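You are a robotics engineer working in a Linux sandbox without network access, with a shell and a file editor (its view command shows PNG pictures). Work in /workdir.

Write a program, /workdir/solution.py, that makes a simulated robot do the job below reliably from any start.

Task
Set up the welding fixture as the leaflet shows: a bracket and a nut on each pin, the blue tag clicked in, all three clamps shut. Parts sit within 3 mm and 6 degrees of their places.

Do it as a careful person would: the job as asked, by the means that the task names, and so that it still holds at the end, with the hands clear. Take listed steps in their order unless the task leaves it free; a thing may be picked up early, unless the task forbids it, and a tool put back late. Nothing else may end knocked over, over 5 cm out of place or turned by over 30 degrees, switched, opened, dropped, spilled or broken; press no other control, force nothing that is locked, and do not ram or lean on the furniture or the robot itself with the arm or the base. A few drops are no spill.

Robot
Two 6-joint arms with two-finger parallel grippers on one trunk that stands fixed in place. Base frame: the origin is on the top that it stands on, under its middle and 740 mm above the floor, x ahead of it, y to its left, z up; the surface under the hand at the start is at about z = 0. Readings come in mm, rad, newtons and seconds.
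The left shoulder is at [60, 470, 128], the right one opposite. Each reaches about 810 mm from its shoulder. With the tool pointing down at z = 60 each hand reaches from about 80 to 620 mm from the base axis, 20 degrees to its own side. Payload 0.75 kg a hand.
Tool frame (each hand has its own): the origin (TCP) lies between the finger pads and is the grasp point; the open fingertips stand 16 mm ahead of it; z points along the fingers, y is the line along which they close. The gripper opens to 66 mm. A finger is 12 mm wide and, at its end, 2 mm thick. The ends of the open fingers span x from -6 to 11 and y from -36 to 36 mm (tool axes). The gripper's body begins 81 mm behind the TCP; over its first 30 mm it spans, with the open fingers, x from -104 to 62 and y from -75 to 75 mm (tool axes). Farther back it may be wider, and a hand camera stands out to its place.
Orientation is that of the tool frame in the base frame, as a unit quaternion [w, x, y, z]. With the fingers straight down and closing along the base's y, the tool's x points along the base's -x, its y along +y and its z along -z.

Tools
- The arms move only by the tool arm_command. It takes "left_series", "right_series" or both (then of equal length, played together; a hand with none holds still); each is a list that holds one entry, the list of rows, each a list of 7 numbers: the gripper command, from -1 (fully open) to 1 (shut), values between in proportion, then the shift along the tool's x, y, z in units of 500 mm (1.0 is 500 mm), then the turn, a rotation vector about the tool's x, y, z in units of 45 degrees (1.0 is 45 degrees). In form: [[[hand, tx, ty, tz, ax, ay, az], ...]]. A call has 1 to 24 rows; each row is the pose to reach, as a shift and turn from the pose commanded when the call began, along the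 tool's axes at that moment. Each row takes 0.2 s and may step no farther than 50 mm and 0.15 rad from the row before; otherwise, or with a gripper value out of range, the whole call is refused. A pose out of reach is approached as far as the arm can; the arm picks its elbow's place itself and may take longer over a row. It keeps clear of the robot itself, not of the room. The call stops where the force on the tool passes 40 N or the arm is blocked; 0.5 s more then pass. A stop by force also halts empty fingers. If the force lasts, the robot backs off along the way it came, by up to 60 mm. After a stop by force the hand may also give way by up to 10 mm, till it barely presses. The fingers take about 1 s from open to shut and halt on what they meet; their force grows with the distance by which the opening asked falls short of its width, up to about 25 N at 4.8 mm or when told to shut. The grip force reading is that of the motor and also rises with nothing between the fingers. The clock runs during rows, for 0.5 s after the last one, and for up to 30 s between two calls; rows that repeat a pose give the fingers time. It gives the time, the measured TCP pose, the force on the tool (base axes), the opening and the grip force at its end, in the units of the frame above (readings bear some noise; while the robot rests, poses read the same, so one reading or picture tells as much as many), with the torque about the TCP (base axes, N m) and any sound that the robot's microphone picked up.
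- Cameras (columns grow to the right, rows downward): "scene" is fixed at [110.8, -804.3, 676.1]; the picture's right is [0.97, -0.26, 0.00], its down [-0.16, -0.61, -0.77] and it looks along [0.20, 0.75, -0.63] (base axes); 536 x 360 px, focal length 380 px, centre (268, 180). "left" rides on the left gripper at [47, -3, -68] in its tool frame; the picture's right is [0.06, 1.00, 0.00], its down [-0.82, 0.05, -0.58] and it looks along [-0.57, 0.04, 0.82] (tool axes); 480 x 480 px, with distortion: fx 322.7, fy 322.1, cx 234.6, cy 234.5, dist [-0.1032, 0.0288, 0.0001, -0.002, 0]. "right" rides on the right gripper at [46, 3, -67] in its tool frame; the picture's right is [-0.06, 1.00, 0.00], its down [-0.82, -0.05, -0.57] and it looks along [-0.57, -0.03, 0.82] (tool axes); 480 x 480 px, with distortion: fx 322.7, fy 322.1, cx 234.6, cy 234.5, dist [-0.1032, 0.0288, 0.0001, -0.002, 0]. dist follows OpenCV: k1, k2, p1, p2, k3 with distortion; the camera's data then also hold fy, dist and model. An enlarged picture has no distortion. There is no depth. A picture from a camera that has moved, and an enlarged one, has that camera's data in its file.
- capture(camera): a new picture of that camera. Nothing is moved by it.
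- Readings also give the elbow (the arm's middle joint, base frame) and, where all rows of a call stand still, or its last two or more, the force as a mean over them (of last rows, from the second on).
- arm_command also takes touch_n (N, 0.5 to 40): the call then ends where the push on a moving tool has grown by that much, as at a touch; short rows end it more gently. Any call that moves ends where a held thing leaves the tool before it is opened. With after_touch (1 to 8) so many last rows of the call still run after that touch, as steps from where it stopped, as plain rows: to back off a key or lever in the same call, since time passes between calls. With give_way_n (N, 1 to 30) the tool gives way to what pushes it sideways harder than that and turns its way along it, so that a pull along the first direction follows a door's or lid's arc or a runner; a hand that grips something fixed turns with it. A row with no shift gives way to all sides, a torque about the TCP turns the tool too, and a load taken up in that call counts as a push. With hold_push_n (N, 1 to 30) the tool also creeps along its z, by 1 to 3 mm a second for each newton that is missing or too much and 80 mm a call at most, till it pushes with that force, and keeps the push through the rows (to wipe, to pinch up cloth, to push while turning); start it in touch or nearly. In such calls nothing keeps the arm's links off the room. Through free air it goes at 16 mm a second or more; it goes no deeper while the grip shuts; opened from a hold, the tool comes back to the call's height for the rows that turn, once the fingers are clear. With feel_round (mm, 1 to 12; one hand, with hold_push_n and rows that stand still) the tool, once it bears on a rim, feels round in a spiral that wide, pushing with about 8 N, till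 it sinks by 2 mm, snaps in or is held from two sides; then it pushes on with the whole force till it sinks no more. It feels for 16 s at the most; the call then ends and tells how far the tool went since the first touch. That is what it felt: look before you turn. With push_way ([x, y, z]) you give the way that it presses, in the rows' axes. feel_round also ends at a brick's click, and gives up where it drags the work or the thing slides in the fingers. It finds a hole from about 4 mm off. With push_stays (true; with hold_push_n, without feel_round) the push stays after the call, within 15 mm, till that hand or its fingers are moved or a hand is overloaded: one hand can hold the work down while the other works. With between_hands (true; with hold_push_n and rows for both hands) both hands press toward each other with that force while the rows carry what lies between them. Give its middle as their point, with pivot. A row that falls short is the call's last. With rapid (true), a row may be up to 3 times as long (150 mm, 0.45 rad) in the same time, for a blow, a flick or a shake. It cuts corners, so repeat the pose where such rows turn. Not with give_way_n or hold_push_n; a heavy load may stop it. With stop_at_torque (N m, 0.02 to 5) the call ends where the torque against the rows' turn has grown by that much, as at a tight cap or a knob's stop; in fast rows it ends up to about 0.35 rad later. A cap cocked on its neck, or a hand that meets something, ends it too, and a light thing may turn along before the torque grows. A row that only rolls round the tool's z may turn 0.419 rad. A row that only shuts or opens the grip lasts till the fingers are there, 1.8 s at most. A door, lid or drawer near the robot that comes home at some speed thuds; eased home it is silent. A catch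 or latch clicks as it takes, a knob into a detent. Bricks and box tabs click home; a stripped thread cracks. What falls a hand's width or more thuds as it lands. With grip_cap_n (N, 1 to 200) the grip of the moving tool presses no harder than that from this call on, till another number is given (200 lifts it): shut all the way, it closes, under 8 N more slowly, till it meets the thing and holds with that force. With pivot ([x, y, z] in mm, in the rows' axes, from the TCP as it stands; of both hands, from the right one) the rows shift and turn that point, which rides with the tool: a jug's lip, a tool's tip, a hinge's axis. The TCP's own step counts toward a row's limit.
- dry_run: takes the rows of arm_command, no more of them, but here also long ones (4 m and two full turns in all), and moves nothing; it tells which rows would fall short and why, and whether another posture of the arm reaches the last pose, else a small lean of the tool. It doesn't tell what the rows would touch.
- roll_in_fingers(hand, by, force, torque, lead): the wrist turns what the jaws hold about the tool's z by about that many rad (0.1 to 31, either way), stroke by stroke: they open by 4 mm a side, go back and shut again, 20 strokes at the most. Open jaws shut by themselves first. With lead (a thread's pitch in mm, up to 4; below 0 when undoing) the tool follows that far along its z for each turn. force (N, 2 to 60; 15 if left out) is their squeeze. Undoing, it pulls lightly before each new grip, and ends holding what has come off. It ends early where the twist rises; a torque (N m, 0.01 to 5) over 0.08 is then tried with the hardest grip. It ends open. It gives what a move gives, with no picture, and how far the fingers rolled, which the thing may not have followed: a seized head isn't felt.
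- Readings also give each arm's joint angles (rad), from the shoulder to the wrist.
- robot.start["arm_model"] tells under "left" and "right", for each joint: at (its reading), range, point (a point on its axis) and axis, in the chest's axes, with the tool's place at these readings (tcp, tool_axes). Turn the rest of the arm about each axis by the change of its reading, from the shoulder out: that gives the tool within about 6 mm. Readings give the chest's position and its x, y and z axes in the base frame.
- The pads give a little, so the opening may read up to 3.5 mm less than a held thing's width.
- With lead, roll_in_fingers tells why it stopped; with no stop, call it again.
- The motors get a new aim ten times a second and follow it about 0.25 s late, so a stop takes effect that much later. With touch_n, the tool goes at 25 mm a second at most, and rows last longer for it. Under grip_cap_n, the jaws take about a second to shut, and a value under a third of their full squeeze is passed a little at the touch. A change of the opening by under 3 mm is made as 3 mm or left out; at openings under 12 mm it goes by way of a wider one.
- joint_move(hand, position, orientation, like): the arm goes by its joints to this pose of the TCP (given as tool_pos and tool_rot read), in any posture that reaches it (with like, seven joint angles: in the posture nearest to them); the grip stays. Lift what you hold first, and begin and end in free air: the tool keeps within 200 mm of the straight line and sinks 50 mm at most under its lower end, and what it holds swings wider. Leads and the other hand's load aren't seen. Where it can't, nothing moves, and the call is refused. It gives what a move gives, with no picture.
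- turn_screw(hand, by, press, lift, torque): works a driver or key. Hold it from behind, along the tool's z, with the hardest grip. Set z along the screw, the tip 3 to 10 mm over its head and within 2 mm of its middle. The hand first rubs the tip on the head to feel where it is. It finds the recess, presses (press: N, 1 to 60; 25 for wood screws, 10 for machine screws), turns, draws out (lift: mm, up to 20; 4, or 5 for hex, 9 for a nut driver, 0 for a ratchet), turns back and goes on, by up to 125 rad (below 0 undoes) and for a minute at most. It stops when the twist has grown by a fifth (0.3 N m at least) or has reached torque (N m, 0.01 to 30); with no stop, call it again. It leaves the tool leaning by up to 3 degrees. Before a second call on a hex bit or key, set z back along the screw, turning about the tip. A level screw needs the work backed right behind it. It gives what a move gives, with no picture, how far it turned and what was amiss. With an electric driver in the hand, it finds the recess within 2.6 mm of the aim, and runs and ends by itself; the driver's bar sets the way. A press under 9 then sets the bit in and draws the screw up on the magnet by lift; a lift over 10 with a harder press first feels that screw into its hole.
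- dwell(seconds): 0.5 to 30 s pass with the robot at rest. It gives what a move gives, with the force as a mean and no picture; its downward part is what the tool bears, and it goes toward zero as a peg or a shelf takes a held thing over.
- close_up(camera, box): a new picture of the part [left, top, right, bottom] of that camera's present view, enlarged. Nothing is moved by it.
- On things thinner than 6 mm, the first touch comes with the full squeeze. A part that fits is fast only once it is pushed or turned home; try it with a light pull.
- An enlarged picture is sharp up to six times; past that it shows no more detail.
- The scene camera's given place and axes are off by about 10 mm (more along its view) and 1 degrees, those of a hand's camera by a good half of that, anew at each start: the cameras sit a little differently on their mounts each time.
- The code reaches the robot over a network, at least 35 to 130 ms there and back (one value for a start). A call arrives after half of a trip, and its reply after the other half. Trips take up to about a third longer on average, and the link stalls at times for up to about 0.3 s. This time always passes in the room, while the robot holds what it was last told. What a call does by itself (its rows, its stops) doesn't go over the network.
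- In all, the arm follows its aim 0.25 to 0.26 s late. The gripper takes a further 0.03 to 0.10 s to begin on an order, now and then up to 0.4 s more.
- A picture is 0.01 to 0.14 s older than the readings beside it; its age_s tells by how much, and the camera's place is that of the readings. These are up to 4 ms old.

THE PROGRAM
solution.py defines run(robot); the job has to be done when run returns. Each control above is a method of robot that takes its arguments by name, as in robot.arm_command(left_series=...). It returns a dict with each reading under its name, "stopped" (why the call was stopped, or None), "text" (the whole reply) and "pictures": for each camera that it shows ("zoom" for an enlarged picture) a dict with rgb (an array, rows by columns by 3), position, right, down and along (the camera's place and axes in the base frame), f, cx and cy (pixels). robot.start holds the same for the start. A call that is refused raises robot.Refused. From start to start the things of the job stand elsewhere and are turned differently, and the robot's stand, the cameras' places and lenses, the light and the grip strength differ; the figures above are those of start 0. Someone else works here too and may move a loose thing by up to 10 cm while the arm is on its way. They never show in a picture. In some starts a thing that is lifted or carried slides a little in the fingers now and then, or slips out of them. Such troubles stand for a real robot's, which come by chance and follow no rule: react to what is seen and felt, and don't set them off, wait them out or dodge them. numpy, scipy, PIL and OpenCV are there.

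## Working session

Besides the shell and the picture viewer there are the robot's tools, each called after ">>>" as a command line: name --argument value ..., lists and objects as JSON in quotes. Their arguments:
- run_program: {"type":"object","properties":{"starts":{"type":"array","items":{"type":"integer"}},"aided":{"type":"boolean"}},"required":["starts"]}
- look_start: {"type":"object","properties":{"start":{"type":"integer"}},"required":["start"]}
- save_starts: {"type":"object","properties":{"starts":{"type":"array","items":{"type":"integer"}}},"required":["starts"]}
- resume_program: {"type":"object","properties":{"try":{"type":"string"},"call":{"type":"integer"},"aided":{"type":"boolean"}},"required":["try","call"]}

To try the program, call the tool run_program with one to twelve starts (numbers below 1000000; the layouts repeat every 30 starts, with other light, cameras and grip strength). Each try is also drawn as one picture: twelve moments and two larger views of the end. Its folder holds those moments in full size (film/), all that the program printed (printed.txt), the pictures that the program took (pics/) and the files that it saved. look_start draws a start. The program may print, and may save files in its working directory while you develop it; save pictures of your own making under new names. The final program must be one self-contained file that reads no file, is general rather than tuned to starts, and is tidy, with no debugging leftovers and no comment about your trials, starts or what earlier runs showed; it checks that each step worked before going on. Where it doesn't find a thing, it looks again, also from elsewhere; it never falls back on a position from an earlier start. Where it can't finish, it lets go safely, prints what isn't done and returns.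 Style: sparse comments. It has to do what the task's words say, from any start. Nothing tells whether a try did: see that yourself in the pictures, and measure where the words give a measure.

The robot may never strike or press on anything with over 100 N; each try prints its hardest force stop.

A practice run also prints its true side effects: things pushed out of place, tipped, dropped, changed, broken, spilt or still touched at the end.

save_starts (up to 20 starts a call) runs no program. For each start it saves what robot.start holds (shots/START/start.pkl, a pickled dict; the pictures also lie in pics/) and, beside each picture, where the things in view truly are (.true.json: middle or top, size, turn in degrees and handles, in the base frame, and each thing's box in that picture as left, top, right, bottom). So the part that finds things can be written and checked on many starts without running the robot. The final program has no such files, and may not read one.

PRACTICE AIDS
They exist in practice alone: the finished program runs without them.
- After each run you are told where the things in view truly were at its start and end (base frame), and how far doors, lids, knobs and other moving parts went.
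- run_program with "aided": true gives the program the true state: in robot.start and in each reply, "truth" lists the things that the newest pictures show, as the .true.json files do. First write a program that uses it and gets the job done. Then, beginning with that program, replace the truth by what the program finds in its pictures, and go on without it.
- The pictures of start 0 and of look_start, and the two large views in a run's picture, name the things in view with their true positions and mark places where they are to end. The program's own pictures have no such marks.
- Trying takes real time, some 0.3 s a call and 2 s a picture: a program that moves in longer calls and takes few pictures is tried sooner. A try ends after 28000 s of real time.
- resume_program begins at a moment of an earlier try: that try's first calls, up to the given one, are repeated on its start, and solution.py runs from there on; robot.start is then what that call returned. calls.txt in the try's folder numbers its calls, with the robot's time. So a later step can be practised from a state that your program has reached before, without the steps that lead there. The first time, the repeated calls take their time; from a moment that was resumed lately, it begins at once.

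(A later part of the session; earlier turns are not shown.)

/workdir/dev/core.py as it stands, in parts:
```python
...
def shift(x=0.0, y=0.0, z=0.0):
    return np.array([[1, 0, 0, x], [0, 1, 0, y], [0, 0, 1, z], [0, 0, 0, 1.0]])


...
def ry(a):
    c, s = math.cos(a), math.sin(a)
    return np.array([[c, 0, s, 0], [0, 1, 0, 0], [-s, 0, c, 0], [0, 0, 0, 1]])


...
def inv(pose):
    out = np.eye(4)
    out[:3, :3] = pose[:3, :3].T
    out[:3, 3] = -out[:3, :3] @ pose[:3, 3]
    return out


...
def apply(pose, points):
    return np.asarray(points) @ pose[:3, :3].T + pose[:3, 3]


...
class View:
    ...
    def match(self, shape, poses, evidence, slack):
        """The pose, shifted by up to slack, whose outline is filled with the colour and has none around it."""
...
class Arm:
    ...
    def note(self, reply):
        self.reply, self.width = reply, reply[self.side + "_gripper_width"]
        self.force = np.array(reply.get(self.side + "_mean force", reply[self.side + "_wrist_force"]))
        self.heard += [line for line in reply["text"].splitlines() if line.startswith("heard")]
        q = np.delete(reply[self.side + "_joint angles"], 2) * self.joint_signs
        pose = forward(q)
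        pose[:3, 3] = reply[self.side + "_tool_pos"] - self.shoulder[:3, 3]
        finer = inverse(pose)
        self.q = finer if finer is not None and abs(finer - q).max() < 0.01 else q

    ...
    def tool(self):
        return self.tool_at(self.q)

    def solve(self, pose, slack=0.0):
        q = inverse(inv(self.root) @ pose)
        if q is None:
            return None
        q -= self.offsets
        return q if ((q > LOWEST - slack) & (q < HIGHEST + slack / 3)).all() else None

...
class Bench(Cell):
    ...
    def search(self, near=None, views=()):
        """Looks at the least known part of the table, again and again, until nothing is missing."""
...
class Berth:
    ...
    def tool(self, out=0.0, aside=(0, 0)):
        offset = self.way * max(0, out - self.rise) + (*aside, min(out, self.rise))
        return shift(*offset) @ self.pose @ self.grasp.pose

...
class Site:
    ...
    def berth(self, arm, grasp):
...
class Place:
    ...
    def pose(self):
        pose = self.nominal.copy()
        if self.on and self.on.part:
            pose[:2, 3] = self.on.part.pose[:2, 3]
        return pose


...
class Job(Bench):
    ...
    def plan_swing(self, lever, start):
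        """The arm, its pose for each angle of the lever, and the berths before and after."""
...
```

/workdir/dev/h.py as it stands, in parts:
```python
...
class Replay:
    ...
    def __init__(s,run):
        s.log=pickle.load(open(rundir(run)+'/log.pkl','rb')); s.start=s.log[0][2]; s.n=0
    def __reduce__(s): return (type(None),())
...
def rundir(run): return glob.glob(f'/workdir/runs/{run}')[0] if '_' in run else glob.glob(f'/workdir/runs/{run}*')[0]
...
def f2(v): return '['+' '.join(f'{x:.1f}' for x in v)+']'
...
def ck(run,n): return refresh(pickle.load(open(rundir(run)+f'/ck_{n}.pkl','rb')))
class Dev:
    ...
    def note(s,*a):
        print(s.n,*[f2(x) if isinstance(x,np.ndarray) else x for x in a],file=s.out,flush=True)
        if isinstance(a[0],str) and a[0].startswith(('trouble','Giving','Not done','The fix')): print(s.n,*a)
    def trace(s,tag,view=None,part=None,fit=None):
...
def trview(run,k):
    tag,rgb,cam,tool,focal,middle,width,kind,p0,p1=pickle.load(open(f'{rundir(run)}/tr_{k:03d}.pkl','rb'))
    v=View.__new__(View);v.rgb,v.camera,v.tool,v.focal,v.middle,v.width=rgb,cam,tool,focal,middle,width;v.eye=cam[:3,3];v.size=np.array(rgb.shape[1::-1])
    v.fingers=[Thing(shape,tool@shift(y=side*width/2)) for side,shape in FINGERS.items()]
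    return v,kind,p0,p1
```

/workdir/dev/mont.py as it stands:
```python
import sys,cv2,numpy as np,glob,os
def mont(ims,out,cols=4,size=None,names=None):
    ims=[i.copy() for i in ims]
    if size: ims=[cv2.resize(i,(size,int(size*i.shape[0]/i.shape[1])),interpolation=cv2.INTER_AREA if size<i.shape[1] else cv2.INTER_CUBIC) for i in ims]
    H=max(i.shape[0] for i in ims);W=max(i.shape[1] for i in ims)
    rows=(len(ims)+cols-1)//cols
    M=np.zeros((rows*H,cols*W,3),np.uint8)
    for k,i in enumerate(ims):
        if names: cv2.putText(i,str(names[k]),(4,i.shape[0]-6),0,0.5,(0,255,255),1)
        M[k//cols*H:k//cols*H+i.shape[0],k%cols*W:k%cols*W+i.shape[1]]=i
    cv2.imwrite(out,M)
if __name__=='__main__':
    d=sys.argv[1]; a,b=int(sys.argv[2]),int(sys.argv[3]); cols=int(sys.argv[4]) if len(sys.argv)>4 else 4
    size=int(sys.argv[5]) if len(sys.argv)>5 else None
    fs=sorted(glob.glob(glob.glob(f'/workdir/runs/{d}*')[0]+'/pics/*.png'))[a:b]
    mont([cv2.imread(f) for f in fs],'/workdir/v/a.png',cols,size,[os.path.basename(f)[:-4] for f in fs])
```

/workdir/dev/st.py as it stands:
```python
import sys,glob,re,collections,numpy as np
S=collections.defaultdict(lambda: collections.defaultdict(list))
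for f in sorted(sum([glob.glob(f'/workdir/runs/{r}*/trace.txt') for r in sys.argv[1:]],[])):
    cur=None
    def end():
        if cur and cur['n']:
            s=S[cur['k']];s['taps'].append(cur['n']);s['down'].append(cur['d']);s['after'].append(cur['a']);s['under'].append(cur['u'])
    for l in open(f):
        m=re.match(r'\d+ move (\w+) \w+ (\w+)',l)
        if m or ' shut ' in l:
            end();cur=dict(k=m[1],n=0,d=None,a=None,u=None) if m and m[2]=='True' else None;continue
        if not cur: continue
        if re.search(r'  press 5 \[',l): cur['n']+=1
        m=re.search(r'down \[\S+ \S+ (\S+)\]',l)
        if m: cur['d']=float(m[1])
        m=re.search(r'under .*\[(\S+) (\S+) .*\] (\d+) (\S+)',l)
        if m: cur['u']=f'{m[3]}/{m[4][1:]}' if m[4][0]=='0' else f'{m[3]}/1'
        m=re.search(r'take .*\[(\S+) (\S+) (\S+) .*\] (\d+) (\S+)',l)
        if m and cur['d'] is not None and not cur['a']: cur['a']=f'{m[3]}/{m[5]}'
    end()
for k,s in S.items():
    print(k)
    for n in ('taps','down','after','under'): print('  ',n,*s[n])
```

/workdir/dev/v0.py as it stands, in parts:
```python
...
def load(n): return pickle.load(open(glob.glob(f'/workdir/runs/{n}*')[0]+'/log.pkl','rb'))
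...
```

View /workdir/v/a.png

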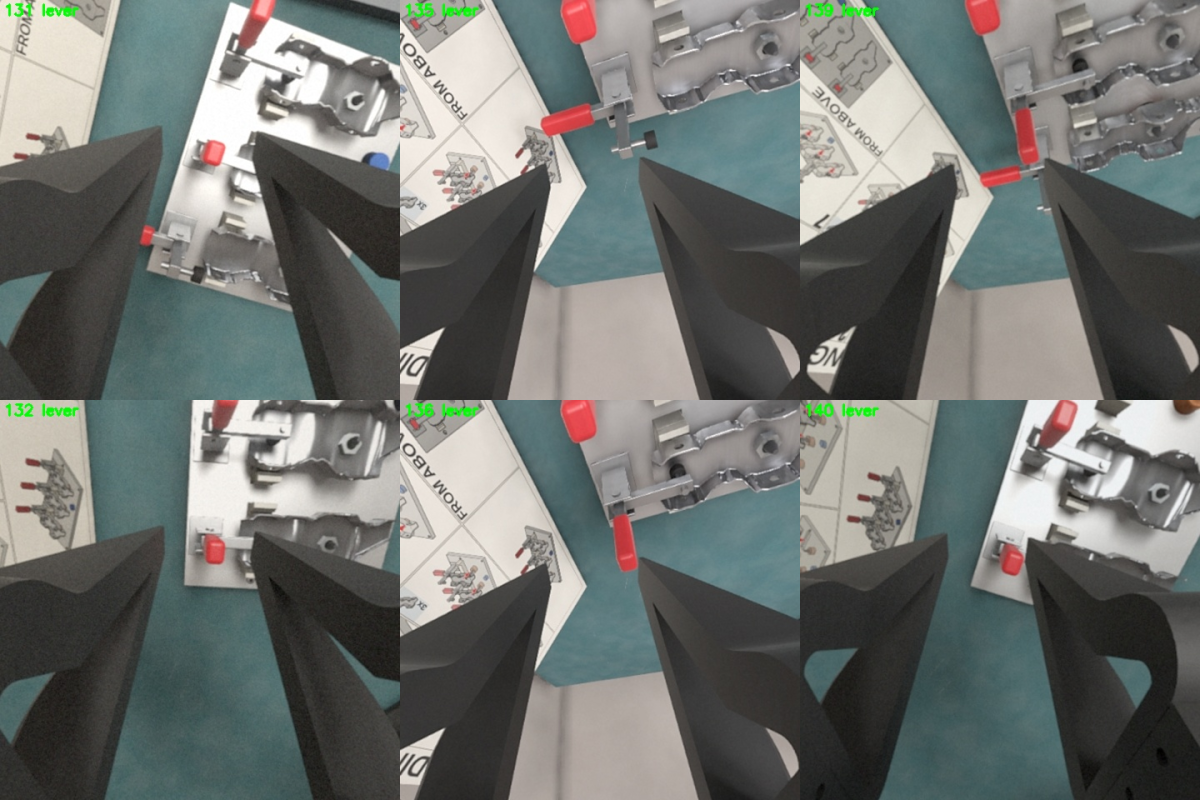

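```bash
cd /workdir/dev; cat > fs.py <<'E'
from h import *
for d in sorted(glob.glob(f'/workdir/runs/{sys.argv[1]}*')):
    L=pickle.load(open(d+'/log.pkl','rb'));T=[(int(l.split()[0]),l) for l in open(d+'/trace.txt') if 'ckpt' not in l]
    for i,(n,k,r) in enumerate(L):
        if i and r.get('stopped') and 'held thing' not in r['stopped']:
            prev=[l for c,l in T if c<i and (' move ' in l or ' shut ' in l)];last=[l for c,l in T if c<i][-1:]
            side='left' if 'left hand' in r['stopped'] else 'right'
            print(d.split('start')[1],i,re.sub(r'\(the read.*|; the comm.*','',r['stopped'])[11:70],'|',prev[-1][:28].strip() if prev else '','|',last[0][:40].strip() if last else '',f2(r[side+'_wrist_force']),'q3',r[side+'_joint angles'][3])
E
python3 fs.py 041; python3 st.py 041 | cut -c1-260 | grep -v "after\|under"; grep -h proud ../runs/041*/trace.txt | awk '{printf "%.0f\n",$3}' | sort -n | uniq -c | tr '\n' ' '
```

```text
10 730 row 3 (right hand): the force on the tool passed its limit  | 723 shut right [0.2 0.3 -0.9 | 729   swing 10.0 1.187078629740158 61.41 [-5.1 -4.4 -3.2] q3 0.846
10 743 row 4 (right hand): the force on the tool passed its limit  | 737 shut right [0.2 0.3 -0.9 | 742   swing 10.0 1.9570070535684578 63.5 [-9.7 -9.0 -5.6] q3 0.831
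10 756 row 4 (right hand): the force on the tool passed its limit  | 750 shut right [0.2 0.3 -0.9 | 755   swing 10.0 1.5615963080368684 61.3 [-10.9 -9.6 -6.2] q3 0.834
10 769 row 4 (right hand): the force on the tool passed its limit  | 763 shut right [0.2 0.3 -0.9 | 768   swing 10.0 1.367936969904879 61.48 [-10.5 -10.9 -5.3] q3 0.834
10 782 row 3 (right hand): the force on the tool passed its limit  | 776 shut right [0.2 0.3 -0.9 | 781   swing 10.0 0.24322068255169482 61. [-9.8 -10.5 -6.1] q3 0.831
10 795 row 4 (right hand): the force on the tool passed its limit  | 789 shut right [0.2 0.3 -0.9 | 794   swing 10.0 0.23109933656472656 61. [-8.3 -7.1 -5.2] q3 0.827
10 808 row 4 (right hand): the force on the tool passed its limit  | 802 shut right [0.2 0.3 -0.9 | 807   swing 10.0 1.5632869030403214 61.7 [-11.0 -10.9 -5.1] q3 0.834
10 821 row 4 (right hand): the force on the tool passed its limit  | 815 shut right [0.2 0.3 -0.9 | 820   swing 10.0 1.5510710371623724 61.7 [-7.5 -8.1 -4.9] q3 0.841
10 844 row 4 (right hand): the force on the tool passed its limit  | 829 shut right [0.2 0.3 -0.9 | 843   swing 80.0 78.97234065730518 57.84 [-5.1 -7.7 -5.6] q3 0.956
10 845 row 4 (right hand): the force on the tool passed its limit  | 829 shut right [0.2 0.3 -0.9 | 844   swing 90.0 83.80192981784371 57.81 [-5.2 -7.2 -5.2] q3 0.956
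11 669 row 4 (right hand): the force on the tool passed its limit  | 652 shut right [0.2 0.3 -0.9 | 668   swing 80.0 82.12740426595018 52.76 [-4.4 -5.7 -2.3] q3 0.922
12 790 row 5 (left hand): the force on the tool passed its limit a | 775 shut left [0.2 -0.1 -1.0 | 789   swing 80.0 79.5607808319084 59.915 [0.7 -2.5 -0.4] q3 0.922
13 712 row 5 (right hand): the force on the tool passed its limit  | 698 shut right [0.2 0.3 -0.9 | 711   swing 80.0 80.56516632999674 54.26 [-5.2 -7.8 -6.2] q3 1.014
14 720 row 2 (right hand): the force on the tool passed its limit  | 710 shut right [0.2 0.3 -0.9 | 719   swing 20.0 2.525322245163414 59.33 [-12.5 -13.3 -1.8] q3 0.852
14 733 row 3 (right hand): the force on the tool passed its limit  | 727 shut right [0.2 0.3 -0.9 | 732   swing 10.0 -1.0384014116497147 62. [-8.7 -7.9 -1.2] q3 0.852
14 756 row 5 (right hand): the force on the tool passed its limit  | 740 shut right [0.2 0.3 -0.9 | 755   swing 80.0 81.5282398315138 53.314 [-3.0 -6.9 -5.4] q3 0.97
15 1034 row 4 (right hand): the force on the tool passed its limit  | 1020 shut right [0.2 0.3 -0. | 1033   swing 80.0 80.24092185878459 53.5 [-3.7 -6.6 -3.4] q3 0.955
16 742 row 4 (right hand): the force on the tool passed its limit  | 734 shut right [0.2 0.3 -0.9 | 741   swing 10.0 -0.28998204815134054 63 [-10.1 -11.9 -7.0] q3 0.827
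16 755 row 4 (right hand): the force on the tool passed its limit  | 749 shut right [0.2 0.3 -0.9 | 754   swing 10.0 1.4501670298091835 62.4 [-13.4 -14.4 -4.5] q3 0.838
16 772 row 3 (right hand): the force on the tool passed its limit  | 763 shut right [0.2 0.3 -0.9 | 771   swing 10.0 -0.37701059277159177 62 [-7.2 -7.8 -3.9] q3 0.836
16 795 row 4 (right hand): the force on the tool passed its limit  | 779 shut right [0.2 0.3 -0.9 | 794   swing 80.0 80.7926164681261 55.058 [-2.1 -2.5 -3.0] q3 0.951
2 742 row 5 (right hand): the force on the tool passed its limit  | 728 shut right [0.2 0.3 -0.9 | 741   swing 80.0 80.89695056018341 55.87 [-1.6 -1.5 -2.2] q3 0.925
8 922 row 3 (right hand): the force on the tool passed its limit  | 916 shut right [0.2 0.3 -0.9 | 921   swing 10.0 -1.4394900631577385 61. [-10.9 -9.9 1.1] q3 0.866
8 945 row 3 (right hand): the force on the tool passed its limit  | 930 shut right [0.2 0.3 -0.9 | 944   swing 80.0 77.87139525809768 48.47 [-4.6 -5.3 -1.4] q3 0.958
9 443 row 17 (right hand): the force on the tool changed by as mu | 378 move block right True 0. | 441 trouble: a pose is out of reach [-0.2 -2.5 -0.8] q3 1.756
tag
   taps 1 1 2 2 1 1 1 1 2 1 1 1
   down 0.4 0.3 1.3 0.7 0.9 0.7 0.4 0.6 0.9 0.9 0.7 0.5
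electrode
   taps 1 1 1 1 1 1 1 1 1 1 1 1 1 1 1 1 1 1 1 1 1 1 1 2 1 1 1 2 2 2 1 1 1 1 1 1
   down 0.4 0.5 -0.1 -0.0 0.4 0.2 0.7 0.8 -0.1 -0.0 -0.0 0.7 0.3 0.4 0.4 0.3 0.2 -0.0 0.2 0.2 0.2 0.6 0.0 0.3 0.5 0.6 0.9 0.7 0.3 0.7 0.4 -0.3 0.1 0.3 0.2 -0.0
pin
   taps 1 1 1 2 1 1 1 1 1 1 1 1 1 1 1 1 1 2 1 1 1 1 1 1 1 1 1 1 4 1 1 1 1 3 1 1
   down -0.4 -0.2 0.5 -0.2 0.1 -0.1 -0.1 0.0 1.0 0.4 0.1 0.8 0.3 -0.1 0.2 -0.3 0.5 0.1 -0.6 -0.1 -0.2 -0.0 0.1 0.7 -0.0 1.0 1.1 0.0 0.8 0.8 0.3 0.4 0.4 0.0 -0.4 0.5
block
   taps 1 1 1 1 1 1 1 1 2 2 1 1 1 4 1 2 2 1 2 1 3 1 1 4 1 2 4 1 1 4 2 1 1 1 1 8
   down -1.1 -0.1 0.1 -0.4 -0.3 -0.1 -0.7 -0.3 0.1 1.3 0.7 -0.0 -0.2 0.1 -0.4 -0.2 -0.2 -0.7 -0.3 -0.5 0.4 -0.5 -0.2 0.2 -0.8 0.8 0.4 -0.1 0.2 0.3 0.2 -0.1 0.1 -0.5 -0.3 4.0
bracket
   taps 1 1 1 1 1 1 1 1 1 1 1 1 1 1 1 1 1 1 1 1 1 1 1 1 1 1 1 1 1 1 2 1 1
   down -1.4 0.4 -0.2 -0.8 0.8 0.1 0.2 -0.0 -0.4 0.9 -0.9 0.6 0.5 0.4 -0.7 0.0 -0.8 -0.5 0.2 0.5 0.1 -0.2 -0.1 0.9 0.9 -0.1 -0.4 0.8 0.6 0.6 0.6 -0.7 -0.2
nut
   taps 1 1 1 1 1 1 1 1 1 1 1 1 1 1 1 4 1 1 1 1 1 1 1 1 1 1 1 1 1 1 1 1 1
   down 0.3 0.4 0.4 2.2 0.6 0.4 0.1 0.5 0.8 0.4 0.6 1.1 0.6 0.4 0.7 2.3 0.7 0.3 0.4 0.4 -2.4 0.4 0.3 0.8 0.2 1.0 1.1 0.7 0.8 0.9 0.2 0.7 0.2
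     17 -1      26 -0      33 0      95 1      25 2       4 3       3 4 
```

```bash
cd /workdir/dev; cat > t1.py <<'E'
from h import *
run='041_start10'
L=pickle.load(open(rundir(run)+'/log.pkl','rb'))
for n in (727,728,729,730,834,835,836,837,838,839,840,841,842,843,844):
    r=L[n][2]
    if 'right_tool_pos' in r: print(n,len(L[n][1].get('right_series',[[]])[0]),f2(r['right_tool_pos']),np.array(r['right_joint angles'])[[0,1,3,4,5,6]].round(3).tolist(),f2(r['right_wrist_force']),r['right_ft_torque'],r['right_gripper_width'])
j=ck(run,728);a=j.active;lever=[l for l in j.levers if l.pose[2,0]<.9][0]
g,b,af=j.plan_swing(lever,0);P=shift(*lever.pose[:3,3])
for d in (0,10,20,30,50,70,90):
    T=P@ry(-math.radians(d))@g(math.radians(d)).pose;print(d,a.solve(T).round(3),T[:3,2])
print(f2(a.root[:3,3]),f2(j.arms[1].root[:3,3]),f2(j.leaflet.pose[:3,3]),P[:3,3])
E
python3 t1.py; grep -A12 "^83[4-5]   grip" ../runs/041_start10/trace.txt | grep -v ckpt | awk '{printf "%s %s %.0f %.1f %.1f %.1f %s %s %s %s %s %s\n",$1,$2,$3,$4,$5,$6,$7,$8,$9,$10,$11,$12}'; grep -h " shut " ../runs/041*/trace.txt | cut -d' ' -f3-6 | sort | uniq -c
```

```text
727 8 [483.8 0.9 68.1] [0.829, 0.845, 0.82, 0.03, 1.114, -2.26] [-2.2 -3.7 1.8] [-0.09, 0.13, -0.04] 32.5
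728 2 [483.9 1.0 67.9] [0.829, 0.845, 0.822, 0.028, 1.112, -2.262] [2.4 1.7 8.2] [-0.28, 0.15, 0.03] 19.6
729 4 [483.7 1.1 70.3] [0.831, 0.834, 0.836, 0.026, 1.1, -2.288] [19.0 22.5 -5.7] [-0.42, 0.13, -0.36] 19.3
730 4 [483.1 0.8 75.4] [0.836, 0.82, 0.846, 0.009, 1.094, -2.293] [-5.1 -4.4 -3.2] [-0.61, 0.09, -0.06] 19.3
834 8 [484.1 0.9 70.9] [0.829, 0.84, 0.82, 0.031, 1.114, -2.257] [2.7 2.7 3.7] [-0.22, 0.22, -0.01] 33.6
835 2 [484.3 0.4 70.2] [0.827, 0.841, 0.82, 0.031, 1.114, -2.264] [-2.5 -3.1 5.5] [-0.05, -0.09, 0.09] 19.9
836 4 [484.3 0.4 72.8] [0.831, 0.833, 0.831, 0.019, 1.107, -2.285] [21.5 23.6 -2.5] [-0.59, 0.27, -0.29] 19.9
837 4 [482.6 0.4 81.6] [0.838, 0.812, 0.843, 0.005, 1.103, -2.318] [19.6 23.8 -5.2] [-0.22, -0.24, -0.46] 19.9
838 4 [476.8 0.5 96.8] [0.852, 0.775, 0.862, -0.019, 1.11, -2.358] [6.1 8.3 -5.3] [-0.11, -0.43, -0.24] 19.6
839 4 [470.9 1.2 105.7] [0.869, 0.75, 0.878, -0.052, 1.115, -2.381] [16.5 19.7 -1.4] [-0.03, -0.35, -0.14] 19.6
840 4 [463.5 1.4 113.3] [0.89, 0.735, 0.88, -0.091, 1.141, -2.395] [13.9 17.0 -2.3] [0.02, -0.34, -0.18] 19.6
841 4 [452.9 1.7 120.0] [0.915, 0.709, 0.908, -0.133, 1.15, -2.4] [16.9 21.4 0.5] [-0.42, -0.14, -0.17] 19.6
842 4 [444.7 2.0 123.4] [0.942, 0.693, 0.922, -0.183, 1.164, -2.389] [14.8 18.9 -1.9] [-0.04, -0.41, -0.06] 19.6
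843 4 [432.9 2.6 126.2] [0.976, 0.675, 0.948, -0.241, 1.178, -2.374] [13.7 20.0 -1.3] [-0.13, -0.46, -0.09] 19.6
844 4 [427.9 2.5 127.0] [1.0, 0.672, 0.956, -0.297, 1.19, -2.321] [-5.1 -7.7 -5.6] [-0.13, -0.3, -0.2] 19.3
0 [ 0.83  0.84  0.81  0.03  1.12 -2.26] [ 0.2   0.29 -0.94]
10 [ 0.83  0.82  0.83  0.02  1.11 -2.3 ] [ 0.21  0.3  -0.93]
20 [ 0.84  0.8   0.84  0.01  1.12 -2.34] [ 0.23  0.29 -0.93]
30 [ 0.85  0.77  0.85 -0.02  1.12 -2.37] [ 0.24  0.29 -0.93]
50 [ 0.89  0.72  0.89 -0.09  1.14 -2.4 ] [ 0.28  0.25 -0.93]
70 [ 0.94  0.69  0.92 -0.18  1.17 -2.39] [ 0.32  0.19 -0.93]
90 [ 1.01  0.66  0.96 -0.3   1.21 -2.34] [ 0.37  0.12 -0.92]
[-233.7 -470.4 128.4] [-240.6 470.6 128.9] [274.0 0.0 0.0] [132.   0.  66.]
835 grip 20 0.0 0.0 0.0      
836 swing 10 3.5 62.1 -0.4 [18.9 20.5 -3.4] 19.9 [] None
837 swing 20 11.8 61.7 -0.3 [21.5 24.6 -5.1] 19.9 [] None
838 swing 30 27.0 61.3 -0.1 [11.1 13.4 -4.5] 19.6 [] None
839 swing 40 36.9 61.0 0.6 [16.7 19.4 -1.6] 19.6 [] None
840 swing 50 46.8 60.5 0.7 [14.8 18.4 -1.7] 19.6 [] None
841 swing 60 58.7 59.4 0.9 [16.4 21.0 -0.4] 19.6 [] None
842 swing 70 67.2 58.7 1.0 [14.9 20.3 -1.8] 19.6 [] None
843 swing 80 79.0 57.8 1.4 [13.4 19.7 -1.3] 19.6 [] None
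844 swing 90 83.8 57.8 1.0 [24.1 32.2 -2.0] 19.3 ['heard: click']
851 lever 90 0.9 0.0 0.0      
851 #139 0 0.0 0.0 0.0 0.0 0.0 -5.7 0.0] 0 0.00
      8 left [0.0 0.0 -1.0]
      2 left [0.2 -0.1 -1.0]
      6 left [0.2 0.0 -1.0]
      6 right [0.0 0.0 -1.0]
      1 right [0.2 0.0 -1.0]
      2 right [0.2 0.1 -1.0]
     23 right [0.2 0.3 -0.9]
```

```bash
cd /workdir/runs; p(){ awk -v a=$2 -v b=$3 '$1>=a && $1<=b' 041_start$1/trace.txt | grep -v "ckpt\|under  " | cut -c1-${4:-105}; }; p 9 378 433; echo; p 13 400 424;  sed -n '432,436p;442,448p' 041_start9/calls.txt | cut -c1-200
```

```text
378 #70 take block l [-0.3 0.8 -0.7 -0.0 0.0 -0.0] 202 0.85 1.00 x2.0
378   proud -0.43361623724370935
378 move block right True 0.99 24
383 #71 take block r [0.3 0.2 0.7 -0.0 -0.0 0.1] 202 0.95 1.00 x1.5
386 #72 take block r [0.2 -0.1 0.3 0.0 -0.0 0.0] 202 0.94 1.00 x1.4
387   land [0.9 -0.5 0.7] [2.8 0.9 3.4]
388   grip block [0.6 0.2 1.1 -0.1 0.4 0.0] 23.0
393 #73 load block r [-0.1 0.0 -0.1 0.0 0.2 -0.2] 165 0.88 0.60 x1.3
396 #75 load block r [-0.1 -0.1 0.0 0.0 -0.2 0.0] 165 0.81 0.62 x1.3
396   over [1.3 1.5 18.4]
398   press 5 [0.0 0.0] [1.0 -0.2 -3.4] [1.7 -2.6 11.7]
399   down [1.3 -1.3 3.0] [4.2 1.3 14.6]
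400   down [0.5 3.4 3.9] [9.4 15.1 1.2]
402   press 5 [-0.5 0.2] [0.4 0.5 -4.0] [0.4 1.1 2.5]
403   down [1.1 2.5 3.4] [-0.5 -0.6 7.7]
404   down [0.5 4.4 3.7] [11.1 17.4 1.8]
406   press 5 [-0.7 0.0] [0.2 -0.8 -4.2] [1.9 2.4 2.6]
407   down [0.7 -0.9 3.4] [1.7 -0.8 12.5]
408   down [0.3 3.6 3.6] [10.6 17.5 1.9]
410   press 5 [-0.7 0.5] [0.2 0.6 -3.9] [2.0 3.1 3.0]
411   down [1.0 2.8 3.6] [4.5 6.0 10.2]
412   down [0.2 4.8 4.0] [10.4 17.0 2.6]
418 #77 load block r [-1.8 0.6 3.8 0.2 4.4 0.3] 165 0.81 0.63 x1.3
418   over [0.5 2.1 20.7]
419   press 5 [0.0 0.0] [0.4 -0.5 -3.1] [-10.7 -18.4 -0.4]
420   down [0.8 -1.1 3.3] [-4.1 -11.0 11.2]
421   down [0.1 4.4 4.0] [11.2 18.8 3.3]
423   press 5 [-0.0 0.7] [0.1 0.5 -1.2] [-4.0 -5.6 -0.9]
425   press 5 [0.5 -0.0] [1.0 0.0 -0.1] [9.0 14.3 0.6]
427   press 5 [-0.7 0.3] [0.7 0.2 0.2] [8.5 12.6 1.1]
431 #79 load block r [-1.8 0.3 2.1 0.1 5.5 -0.0] 167 0.82 0.73 x1.3
431 trouble: the block has slid too far in the fingers
432 trouble: a pose is out of reach
433 trouble: a pose is out of reach

401   press 5 [0.0 0.0] [0.4 -0.3 -3.6] [0.2 -3.1 10.0]
402   down [0.4 -0.9 3.1] [-1.9 -7.5 11.3]
403   down [0.6 -0.4 3.2] [1.3 -2.8 8.6]
405   press 5 [-0.2 0.3] [0.4 0.1 -5.3] [1.6 1.3 3.1]
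406   down [0.5 1.6 3.3] [1.5 -0.5 12.5]
407   down [0.4 5.9 3.9] [6.9 10.2 3.8]
409   press 5 [-0.4 0.3] [-0.4 -0.1 -5.6] [1.9 1.8 3.2]
410   down [0.8 1.4 3.3] [0.1 -1.5 9.5]
411   down [0.3 5.8 3.9] [7.3 10.2 3.7]
413   press 5 [-0.2 0.4] [0.3 -0.1 -5.0] [1.5 1.3 3.0]
414   down [0.5 2.0 3.2] [0.2 -1.8 10.8]
415   down [0.3 6.2 3.7] [7.3 10.0 4.0]
420 #79 load block r [-1.6 0.8 4.4 -0.1 4.7 0.0] 200 0.88 0.66 x1.2
420 trouble: the block has slid too far in the fingers
432 781.6 s dwell
433 782.8 s dwell
434 784.0 s dwell
435 785.1 s dwell
436 786.2 s dwell
442 796.6 s arm_command
443 800.7 s arm_command
444 801.9 s arm_command
445 804.4 s arm_command
446 809.0 s arm_command
447 809.9 s joint_move
```

```bash
cd /workdir/dev; cat > t1.py <<'E'
from h import *
import json
for t in json.load(open('/workdir/shots/5/pics/000_scene.true.json'))['things']:
    if 'block' in t['name']: print(t);break
for d in sorted(glob.glob('/workdir/runs/041*')):
    run=os.path.basename(d);cur=None
    for l in open(d+'/trace.txt'):
        m=re.match(r'(\d+) move (\w+) (\w+) (\w+)',l)
        if m: cur=dict(taps=[],side=m[3]) if m[2]=='block' and m[4]=='True' else None
        if not cur: continue
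        m=re.match(r'(\d+) ckpt over',l)
        if m: cur['n']=int(m[1])
        m=re.search(r'press 5 \[.*?\] \[(\S+) (\S+) (\S+)\]',l)
        if m: cur['taps'].append(f'({m[1]},{m[2]},{float(m[3]):.0f})')
        m=re.search(r'down \[(\S+) (\S+) (\S+)\]',l)
        if m: cur['down']=m[0][5:]
        m=re.match(r'\d+ #(\d+) take',l)
        if m and 'down' in cur:
            v,kind,p0,p1=trview(run,int(m[1]));j=ck(run,cur['n']);T=j.berth.tool()
            print(run[9:],cur['side'][0],f'{j.berth.pose[1,3]:.0f}','x',f2(T[:2,0]),'z',f2(T[:2,2]),*cur['taps'][-4:],cur['down'],'seen',f2((p1-p0)[:3,3]));cur=None
E
python3 t1.py
```

```text
{'name': 'white rest block', 'centre': [271.0, -512.0, 21.0], 'size': [79.0, 24.0, 42.0], 'yaw': 20.0, 'tilt': 0, 'foot_top_z': [0.0, 42.0], 'box': [355, 268, 382, 307]}
0 l 100 x [0.0 1.0] z [0.0 0.3] (-0.3,0.6,-5) [0.4 -0.5 -1.1] seen [0.7 -0.2 -0.9]
0 r 0 x [0.0 0.9] z [0.0 0.4] (-0.0,-0.5,-5) [0.2 0.3 -0.1] seen [-0.0 0.3 -0.7]
0 r -100 x [0.0 0.9] z [-0.0 0.4] (0.5,0.1,-4) [0.7 0.3 0.1] seen [0.3 0.3 -0.4]
10 r 100 x [0.0 0.9] z [0.0 0.4] (0.1,-0.5,-6) [0.1 0.0 -0.4] seen [0.0 0.1 -0.7]
10 r -100 x [0.0 0.9] z [0.0 0.5] (-0.0,-0.4,-5) [0.6 0.5 -0.3] seen [0.4 0.7 -0.6]
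10 r 0 x [-0.0 0.9] z [0.0 0.4] (0.2,-0.3,-4) [0.3 0.4 -0.1] seen [0.0 0.6 -0.6]
11 l 100 x [-0.0 0.9] z [-0.0 0.4] (0.2,0.5,-6) [0.4 0.2 -0.7] seen [0.3 0.4 -1.2]
11 r 0 x [0.0 0.9] z [0.0 0.4] (-0.2,-0.0,-7) [-0.0 0.7 -0.3] seen [-0.1 0.7 -1.0]
11 r -100 x [0.0 0.9] z [0.0 0.4] (-1.7,0.7,-0) (-0.5,-0.7,-7) [0.8 0.6 0.1] seen [0.6 0.2 -0.7]
12 r 0 x [0.0 0.9] z [0.0 0.4] (0.6,-1.1,-6) (-0.1,-1.6,-7) [1.2 -0.1 1.3] seen [0.7 -0.5 -0.8]
12 r -100 x [-0.0 -0.9] z [0.0 0.4] (0.3,0.8,-3) [0.2 1.4 0.7] seen [0.5 1.7 -0.1]
12 l 100 x [-0.0 0.9] z [0.0 0.4] (0.6,0.8,-6) [0.8 0.2 -0.0] seen [0.9 0.0 -0.7]
13 l 100 x [-0.0 0.9] z [0.0 0.4] (0.9,0.2,-4) [0.8 0.2 -0.2] seen [0.8 0.3 -0.6]
13 r -150 x [0.0 -1.0] z [-0.0 -0.3] (0.4,-0.3,-4) (0.4,0.1,-5) (-0.4,-0.1,-6) (0.3,-0.1,-5) [-0.9 0.3 0.1] seen [-0.8 0.2 0.2]
13 r -100 x [0.0 0.9] z [-0.0 0.4] (-0.8,-0.6,-6) [-0.8 -0.3 -0.4] seen [-0.3 -0.0 -0.6]
13 r 0 x [-0.0 0.9] z [-0.0 0.4] (-0.3,0.7,-1) (-0.3,-0.6,-8) [-0.1 0.0 -0.2] seen [-0.2 -0.0 -0.5]
14 r 0 x [0.0 0.9] z [-0.0 0.4] (0.4,3.1,-2) (0.5,-1.3,-4) [0.6 -1.0 -0.2] seen [0.4 -0.9 -1.2]
14 r 100 x [-0.0 -0.9] z [-0.0 0.4] (-0.1,0.3,-5) [0.1 1.7 -0.7] seen [-0.0 1.1 -0.4]
14 r -100 x [0.0 0.9] z [-0.0 0.4] (-0.2,2.2,-1) (0.6,-0.1,-8) [0.6 -0.1 -0.3] seen [0.3 0.1 -0.8]
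15 r 100 x [0.0 0.9] z [0.0 0.4] (-0.5,-0.3,-7) [0.1 0.5 -0.5] seen [0.0 0.8 -0.8]
15 r -100 x [0.0 0.9] z [0.0 0.4] (1.0,0.3,-3) (1.9,0.6,1) (0.5,-0.8,-4) [0.7 -0.2 0.4] seen [-0.0 -0.7 -0.7]
15 r 0 x [0.0 0.9] z [0.0 0.5] (0.4,-0.5,-5) [0.5 0.2 -0.5] seen [0.6 0.0 -1.0]
16 r 0 x [-0.0 0.9] z [-0.0 0.4] (-0.1,-0.9,-5) [0.3 0.1 -0.2] seen [0.4 -0.7 -0.7]
16 r -100 x [0.0 0.9] z [0.0 0.4] (0.8,0.4,-1) (1.1,-0.2,-3) (0.3,0.4,-2) (0.2,-0.4,-4) [1.1 0.5 0.2] seen [0.7 -0.4 -0.2]
16 l 100 x [-0.0 1.0] z [0.0 0.3] (0.7,-0.4,-4) [0.4 -0.0 -0.8] seen [0.3 0.3 -0.7]
2 r 0 x [0.0 1.0] z [0.0 0.3] (0.2,0.3,-1) (-0.0,-1.0,-5) [0.2 -0.3 0.8] seen [0.1 -0.8 -0.2]
2 r -99 x [0.0 0.9] z [0.0 0.4] (0.2,2.7,-1) (3.1,1.0,-0) (-0.3,-0.8,-3) (-0.0,0.1,-4) [-0.4 0.4 0.4] seen [-0.2 -0.1 -0.2]
2 r 100 x [0.0 0.9] z [0.0 0.4] (-0.1,0.2,-6) [0.2 0.4 -0.1] seen [0.1 0.1 -0.5]
6 l 100 x [0.0 0.9] z [0.0 0.4] (0.6,-0.3,-5) [1.0 0.0 0.2] seen [0.9 0.4 -0.1]
6 r 0 x [0.0 0.9] z [0.0 0.4] (0.3,0.4,-1) (0.2,0.4,-1) (-0.1,-0.1,-3) (0.1,-0.9,-4) [0.9 -0.0 0.3] seen [0.7 0.7 -0.6]
6 r -100 x [-0.0 0.9] z [-0.0 0.4] (0.3,1.0,-0) (0.4,-0.3,-4) [0.4 -0.2 0.2] seen [0.3 -0.4 -0.2]
8 r 100 x [-0.0 -0.9] z [-0.0 0.4] (0.8,0.6,-5) [0.8 0.8 -0.1] seen [0.8 0.9 -0.2]
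8 r -100 x [-0.0 -0.9] z [-0.0 -0.5] (0.3,-0.8,-4) [0.4 0.2 0.1] seen [-0.0 -0.0 -0.4]
8 r 0 x [-0.0 -1.0] z [-0.0 -0.3] (0.2,-0.5,-5) [0.1 0.1 -0.5] seen [0.4 -0.1 -0.9]
9 l 100 x [0.0 0.9] z [0.0 0.4] (1.3,0.1,-5) [1.3 0.1 -0.3] seen [0.8 0.3 -0.7]
```

```bash
cd /workdir/runs; python3 - <<'E'
import re,glob
for f in sorted(glob.glob('04[01]*/trace.txt')):
    for l in open(f):
        m=re.match(r'(\d+) #(\d+) (load|take) (\w+) \w \[(.*?)\] (\d+) (\S+) (\S+)',l)
        if m:
            d=[float(x) for x in m[5].split()]
            if m[3]=='load' and (max(map(abs,d[:3]))>2.5 or max(map(abs,d[3:]))>3 or float(m[7])<.65) or m[3]=='take' and (float(m[7])<.55 or float(m[7])+float(m[8])<1.3): print(f[2:11].replace('_start',' ').strip('/t'),l.strip()[:75])
E
```

```text
0 1 499 #100 load bracket r [2.7 -1.0 -5.0 0.0 2.1 -1.6] 186 0.70 1.00 x1.0
0 1 536 #111 load bracket r [0.9 -1.0 -3.9 0.0 1.7 -1.3] 188 0.68 0.99 x1.0
0 3 94 #8 take tag r [-0.0 -2.0 -0.0 -0.0 -0.0 -0.0] 104 0.07 0.00 x3.2
0 3 355 #79 take block r [0.4 0.7 0.2 -0.0 0.0 -0.0] 204 0.49 1.00 x2.0
0 4 131 #17 take electrode r [-0.0 0.0 0.0 0.0 0.0 0.0] 220 0.00 0.00 x2.7
0 4 157 #25 load electrode r [2.2 0.6 1.0 0.4 -4.1 -0.0] 215 0.93 0.96 x2.3
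0 5 326 #67 load block r [-0.5 0.7 -2.6 0.0 -1.7 0.4] 183 0.87 0.61 x1.2
0 7 120 #15 take electrode r [0.0 0.0 0.0 -0.0 -0.0 0.0] 223 0.00 0.00 x2.7
0 7 191 #41 take holder l [0.3 0.3 -0.0 0.0 -0.0 0.1] 9 1.00 0.00 x1.0
1 10 313 #58 take block r [0.0 0.0 0.0 0.0 0.0 -0.0] 202 0.00 0.00 x1.5
1 10 357 #69 load block r [1.9 0.1 -5.2 0.2 -4.6 0.1] 189 0.83 0.59 x1.0
1 11 168 #15 take electrode r [0.0 0.0 0.0 -0.0 0.0 -0.0] 223 0.00 0.00 x2.5
1 12 431 #76 take block r [1.8 -4.4 0.1 -0.0 -0.0 -1.3] 258 0.15 0.06 x1.6
1 13 375 #71 take block r [-0.2 -0.7 -0.0 -0.0 0.0 -0.8] 200 0.01 0.00 x1.6
1 13 420 #79 load block r [-1.6 0.8 4.4 -0.1 4.7 0.0] 200 0.88 0.66 x1.2
1 13 536 #109 load bracket l [0.6 -0.6 3.0 0.0 -0.2 -0.7] 191 0.88 1.00 x1.0
1 15 415 #67 load block r [-3.1 -0.3 -3.1 0.1 -0.4 0.7] 200 0.81 0.57 x1.0
1 15 536 #85 load block r [-0.0 0.2 -5.4 0.1 -2.6 0.9] 200 0.83 0.57 x1.0
1 16 373 #70 take block l [2.5 -9.7 0.2 0.0 0.0 2.2] 274 0.08 0.00 x1.4
1 16 597 #95 load bracket l [5.2 -1.0 -3.3 0.1 -3.8 -2.7] 88 0.83 0.89 x1.0
1 6 526 #101 load bracket l [4.3 -1.7 -2.2 -1.0 -0.3 -5.5] 76 0.86 0.92 x1.2
1 6 575 #113 load nut l [-1.2 0.4 -3.2 0.0 2.0 0.0] 116 0.84 0.95 x2.0
1 8 561 #68 take block r [0.0 0.0 0.0 -0.0 -0.0 -0.0] 202 0.00 0.00 x1.6
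1 8 609 #72 load block r [0.8 -0.1 -5.1 0.0 -2.2 0.5] 198 0.87 1.00 x1.0
1 9 418 #77 load block r [-1.8 0.6 3.8 0.2 4.4 0.3] 165 0.81 0.63 x1.3
1 9 431 #79 load block r [-1.8 0.3 2.1 0.1 5.5 -0.0] 167 0.82 0.73 x1.3
```

```bash
cd /workdir/runs; p(){ echo "-- $1"; awk -v a=$2 -v b=$3 '$1>=a && $1<=b' 041_start$1/trace.txt | grep -v "ckpt\|under  \|search" | cut -c1-${4:-95}; }; p 15 655 690;  p 15 740 757; p 11 280 305; p 14 388 399; p 14 700 707; p 13 505 530; p 2 455 490; for s in 8 10 11 12 13 15 16; do echo -n "$s: "; grep "search\|trouble\|move " 041_start$s/trace.txt | awk '{k=($3=="search")?"s":(($2=="move")?"m":"T"); printf "%s",k}'; echo; done
```

```text
-- 15
665 move bracket left False 1.65 0
669 #90 take bracket l [0.4 1.5 -0.4 0.0 -0.0 0.1] 238 0.80 0.99 x1.8
672 #91 take bracket l [0.5 0.4 -0.3 0.0 -0.0 0.1] 225 0.83 0.97 x1.3
673   land [-0.3 -1.9 1.0] [0.1 -0.3 5.5]
674   land [-0.8 -1.5 0.3] [-0.3 -0.4 5.2]
675   land [0.2 0.1 -0.1] [-0.3 -0.0 5.1]
676   grip bracket [-0.1 -0.1 -0.1 -0.1 -0.1 0.2] 61.4
676 trouble: the bracket is not in the fingers
-- 15
749 move bracket left False 1.62 0
752 #92 take bracket l [-0.2 0.4 -0.4 0.0 -0.0 0.2] 236 0.81 0.99 x1.7
755 #93 take bracket l [0.6 0.2 0.1 0.0 -0.0 -0.4] 227 0.86 0.97 x1.2
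756   land [-0.1 0.4 -0.2] [-0.4 -0.6 5.8]
757   grip bracket [-0.2 0.4 -0.2 0.0 0.2 -0.6] 62.7
757 trouble: the bracket is not in the fingers
-- 11
281 #42 take electrode l [0.5 0.2 0.1 0.0 -0.0 -0.0] 179 0.93 0.97 x3.8
281   proud 0.1301010553063689
281 move pin left True 1.92 36
285 #43 take holder l [-0.3 -0.5 0.0 -0.0 0.0 -0.1] 35 1.00 1.00 x1.0
288 #44 take pin l [-0.7 0.4 0.8 -0.0 0.0 0.0] 128 0.98 1.00 x3.0
291 #45 take pin l [-0.5 -0.4 0.5 -0.0 0.0 0.0] 126 0.95 0.96 x2.4
292   land [1.8 -0.6 1.2] [2.4 -4.7 3.0]
293   land [0.8 0.1 4.4] [1.7 -2.4 3.3]
294   land [1.1 -0.8 2.4] [1.8 -2.9 3.2]
295   land [-2.2 4.0 -5.4] [1.8 -4.8 1.7]
295 trouble: the fingers did not get round the pin
298 move pin left True 1.91 36
301 #46 take holder l [0.1 0.1 -0.0 0.0 -0.0 0.2] 34 1.00 1.00 x1.0
303 #47 take pin l [0.2 0.2 -0.2 -0.0 -0.0 -0.0] 128 0.98 0.98 x3.0
-- 14
389 #62 take pin r [0.4 -0.2 0.5 -0.0 0.0 0.0] 73 0.92 1.00 x4.8
389   proud 1.288142958655317
389 move block right True 0.99 24
392 #63 take block r [1.0 0.4 -1.2 0.0 -0.0 0.3] 202 0.90 1.00 x1.6
395 #64 take block r [0.0 0.1 -0.3 0.0 -0.0 -0.0] 200 0.97 1.00 x1.5
396   land [1.1 1.7 0.8] [2.1 1.1 3.3]
397   land [0.3 1.4 -0.9] [1.9 1.1 3.3]
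398   land [0.7 1.2 -0.7] [-2.2 -0.4 2.6]
399   land [-0.9 -0.4 2.8] [1.7 1.3 3.7]
399 trouble: the fingers did not get round the block
-- 14
701   lever 91.0 0.8809523809523809
701 #135 lever  r [0.0 0.0 0.0 0.0 -6.7 0.0] 0 0.00 None x1.0
701 shut right [0.2 0.3 -0.9] 0.35732652171546914 0.4051142479973042
704   land [1.6 0.4 3.0] [2.3 1.9 3.6]
705   land [-0.7 0.7 -2.8] [-6.0 -5.9 0.7]
706   land [-2.6 -1.3 -2.0] [-8.1 -8.7 -0.1]
707   land [0.3 0.2 5.9] [1.8 2.5 3.8]
707 trouble: the fingers did not get round a clamp's handle
-- 13
510 #104 take bracket l [-0.4 -0.0 0.5 0.0 0.0 0.7] 154 0.84 1.00 x1.5
510   proud 1.0800446681839333
510 move bracket left True 0.02 0
514 #105 take bracket l [-0.6 -1.9 0.3 0.0 0.0 0.0] 203 0.81 1.00 x1.3
517 #106 take bracket l [0.1 0.2 -0.5 0.0 0.0 -0.0] 196 0.88 0.99 x1.0
518   land [0.9 -0.4 0.5] [1.0 0.6 3.7]
519   grip bracket [0.7 -0.7 0.5 -0.0 0.1 0.2] 62.3
519 trouble: the bracket is not in the fingers
522 move bracket left True 0.02 0
525 #107 take bracket l [0.3 0.8 0.1 0.0 0.0 0.1] 198 0.85 1.00 x1.3
528 #108 take bracket l [-0.4 0.1 -0.6 0.0 0.0 0.1] 196 0.87 0.99 x1.0
529   land [0.7 0.6 0.7] [1.1 -0.5 3.6]
530   grip bracket [-0.3 -0.9 0.7 -0.1 -0.0 -0.2] 56.3
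-- 2
458 #84 load bracket l [0.4 -1.1 0.5 -0.2 -0.0 -1.0] 177 0.85 1.00 x1.0
458 #85 under pin l [0.0 0.0 0.0 0.0 0.0 0.0] 0 0.00 1.00 x1.0
461 #86 load bracket l [0.2 0.0 -0.1 -0.0 -0.1 0.1] 177 0.85 1.00 x1.0
461 #87 under pin l [0.0 0.0 0.0 0.0 0.0 0.0] 0 0.00 1.00 x1.0
461   over [1.0 0.4 26.3]
463   press 5 [0.0 0.0] [1.0 -0.5 -7.2] [1.6 -1.8 1.2]
464   press 12 [-0.5 0.2] [0.9 -0.8 -8.2] [1.7 -2.7 1.5]
465   down [-0.4 -1.4 1.6] [1.5 -2.5 1.6]
466   down [1.5 -2.2 0.9] [9.8 -14.6 1.0]
471 #88 take bracket l [-1.3 2.3 0.2 -0.0 -0.0 0.2] 168 0.80 1.00 x1.5
471   proud 1.124225454850882
471 trouble: the bracket is not in its place
472 move bracket right True 0.02 0
476 #89 take bracket r [-0.6 0.2 0.2 -0.0 -0.0 1.3] 175 0.71 1.00 x1.4
480 #90 take bracket r [0.5 -0.4 0.0 -0.0 -0.0 -1.4] 165 0.78 1.00 x1.3
481   land [-0.9 0.1 1.9] [2.1 3.2 4.0]
482   land [-2.0 -0.2 1.2] [1.6 3.1 3.6]
483   land [-0.3 0.8 0.7] [1.5 3.3 3.5]
484   grip bracket [-0.3 -0.8 0.7 -0.0 0.1 -0.0] 56.4
488 #91 load bracket r [-0.1 -0.4 1.0 -0.1 -0.1 0.1] 196 0.85 1.00 x1.0
488 #92 under pin r [0.0 0.0 0.0 0.0 0.0 0.0] 0 0.00 1.00 x1.0
8: sssssmmmmTsmmmmmmTsmmmmmmmmm
10: sssssmmmmmmmmTsmmmmmmmmmm
11: sssssssmmTssmmmmmTmmmmmmmmmmmmm
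12: sssssssssmmmmmmmmmmTsmmmmmmmmm
13: sssssssmmmmmmmmmmTsmTmmmmTmmmmmm
15: ssssssssmmmmmmmmmmTssmmmTmTmTTmmmmmm
16: ssssssmmmmmmmmmmTsmmmmmmmmm
```

```bash
cd /workdir/dev; cat > t1.py <<'E'
from h import *
import collections
R=collections.defaultdict(list)
for d in sorted(glob.glob('/workdir/runs/04[01]*')):
    run=os.path.basename(d);L=pickle.load(open(d+'/log.pkl','rb'))
    for l in open(d+'/trace.txt'):
        m=re.match(r'\d+ #(\d+) take bracket',l)
        if m: k=int(m[1])
        m=re.match(r'(\d+) +grip bracket \[(.*?)\] (\S+)',l)
        if m:
            n=int(m[1]);v,kind,p0,p1=trview(run,k)
            c=max(c for c in (int(f.split('_')[-1][:-4]) for f in glob.glob(d+'/ck_*.pkl')) if c<n);j=pickle.load(open(d+f'/ck_{c}.pkl','rb'))
            a=j.arms['left_series' in L[n][1]];a.note(L[n-1][2]);G=inv(p1)@a.tool
            tip=apply(G,(3,0,16));R[('+' if G[0,0]>0 else '-',round(math.degrees(math.asin(G[0,2]))/5)*5)].append(f'{tip[0]:.1f},{tip[2]:.0f}:{m[3]}')
for k in sorted(R): print(k,*R[k])
E
python3 t1.py; grep -B3 -A3 "held thing" ../runs/041_start{8,15}/trace.txt | cut -d/ -f3- | cut -c1-110 | grep -v ckpt
```

```text
('+', -15) -35.9,10:55.9 -36.9,10:56.1
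('+', -10) -35.2,9:55.9
('+', 0) -29.8,5:56.0 -29.7,5:56.2 -30.6,6:56.0 -30.3,5:56.2 -30.6,6:56.3 -30.7,5:56.1 -30.5,5:56.3 -29.2,4:56.4 -31.0,5:56.4 -29.3,4:56.8 -29.8,6:56.8 -30.1,6:56.4 -30.2,5:56.4 -30.4,5:56.3 -30.8,6:56.3 -29.6,4:56.4 -29.4,5:56.4 -30.9,5:56.2 -30.9,5:56.2 -30.8,5:62.3 -29.7,6:56.3 -30.3,5:56.2 -30.8,5:56.2 -29.4,6:56.3 -30.6,5:56.5 -29.8,5:56.9 -29.9,5:56.4 -29.7,6:56.4 -30.4,6:56.4 -29.5,5:56.4 -29.8,6:56.2 -31.5,5:56.2
('+', 10) -49.4,9:55.2
('-', -25) -42.5,11:55.9
('-', -15) -40.9,10:55.8
('-', -10) -34.1,9:56.6 2.9,11:2.5 -34.1,10:56.0
('-', 0) -29.8,5:56.2 -29.0,5:56.4 -29.8,5:56.2 -29.8,5:56.5 -29.7,5:56.5 -30.2,6:56.4 -30.0,4:56.4 -29.5,5:56.4 -30.1,5:56.6 -31.0,5:56.4 -29.1,5:56.5 -29.1,5:56.3 -28.9,5:56.3 -29.9,5:56.3 -30.2,5:61.4 -30.2,5:62.7 -29.9,5:62.7 -30.0,5:56.9 -29.2,5:56.4 4.3,10:2.7 -29.6,4:56.4 -30.6,5:56.2
041_start8/trace.txt-287 #28 take electrode r [0.1 -0.1 -0.1 0.0 0.0 0.0] 221 0.94 0.77 x3.1
041_start8/trace.txt-288   land [-1.0 -0.6 0.2] [0.5 1.4 4.0]
041_start8/trace.txt-289   grip electrode [-0.8 -0.8 0.2 0.0 0.2 -0.1] 28.8
041_start8/trace.txt:290 trouble: stopped in row 8 (right hand): the held thing left the tool; the commanded p
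041_start8/trace.txt-297 #29 search r []
--
041_start15/trace.txt-431 #73 take block r [0.0 0.1 0.2 0.0 -0.0 -0.1] 200 0.92 0.92 x1.5
041_start15/trace.txt-432   land [0.1 -0.8 0.1] [1.2 0.4 4.2]
041_start15/trace.txt-433   grip block [0.7 0.2 0.4 0.2 0.2 0.4] 23.4
041_start15/trace.txt:435 trouble: stopped in row 7 (right hand): the held thing left the tool; the commanded 
041_start15/trace.txt-440 #74 search r ['block']
041_start15/trace.txt-443 #75 search r []
```

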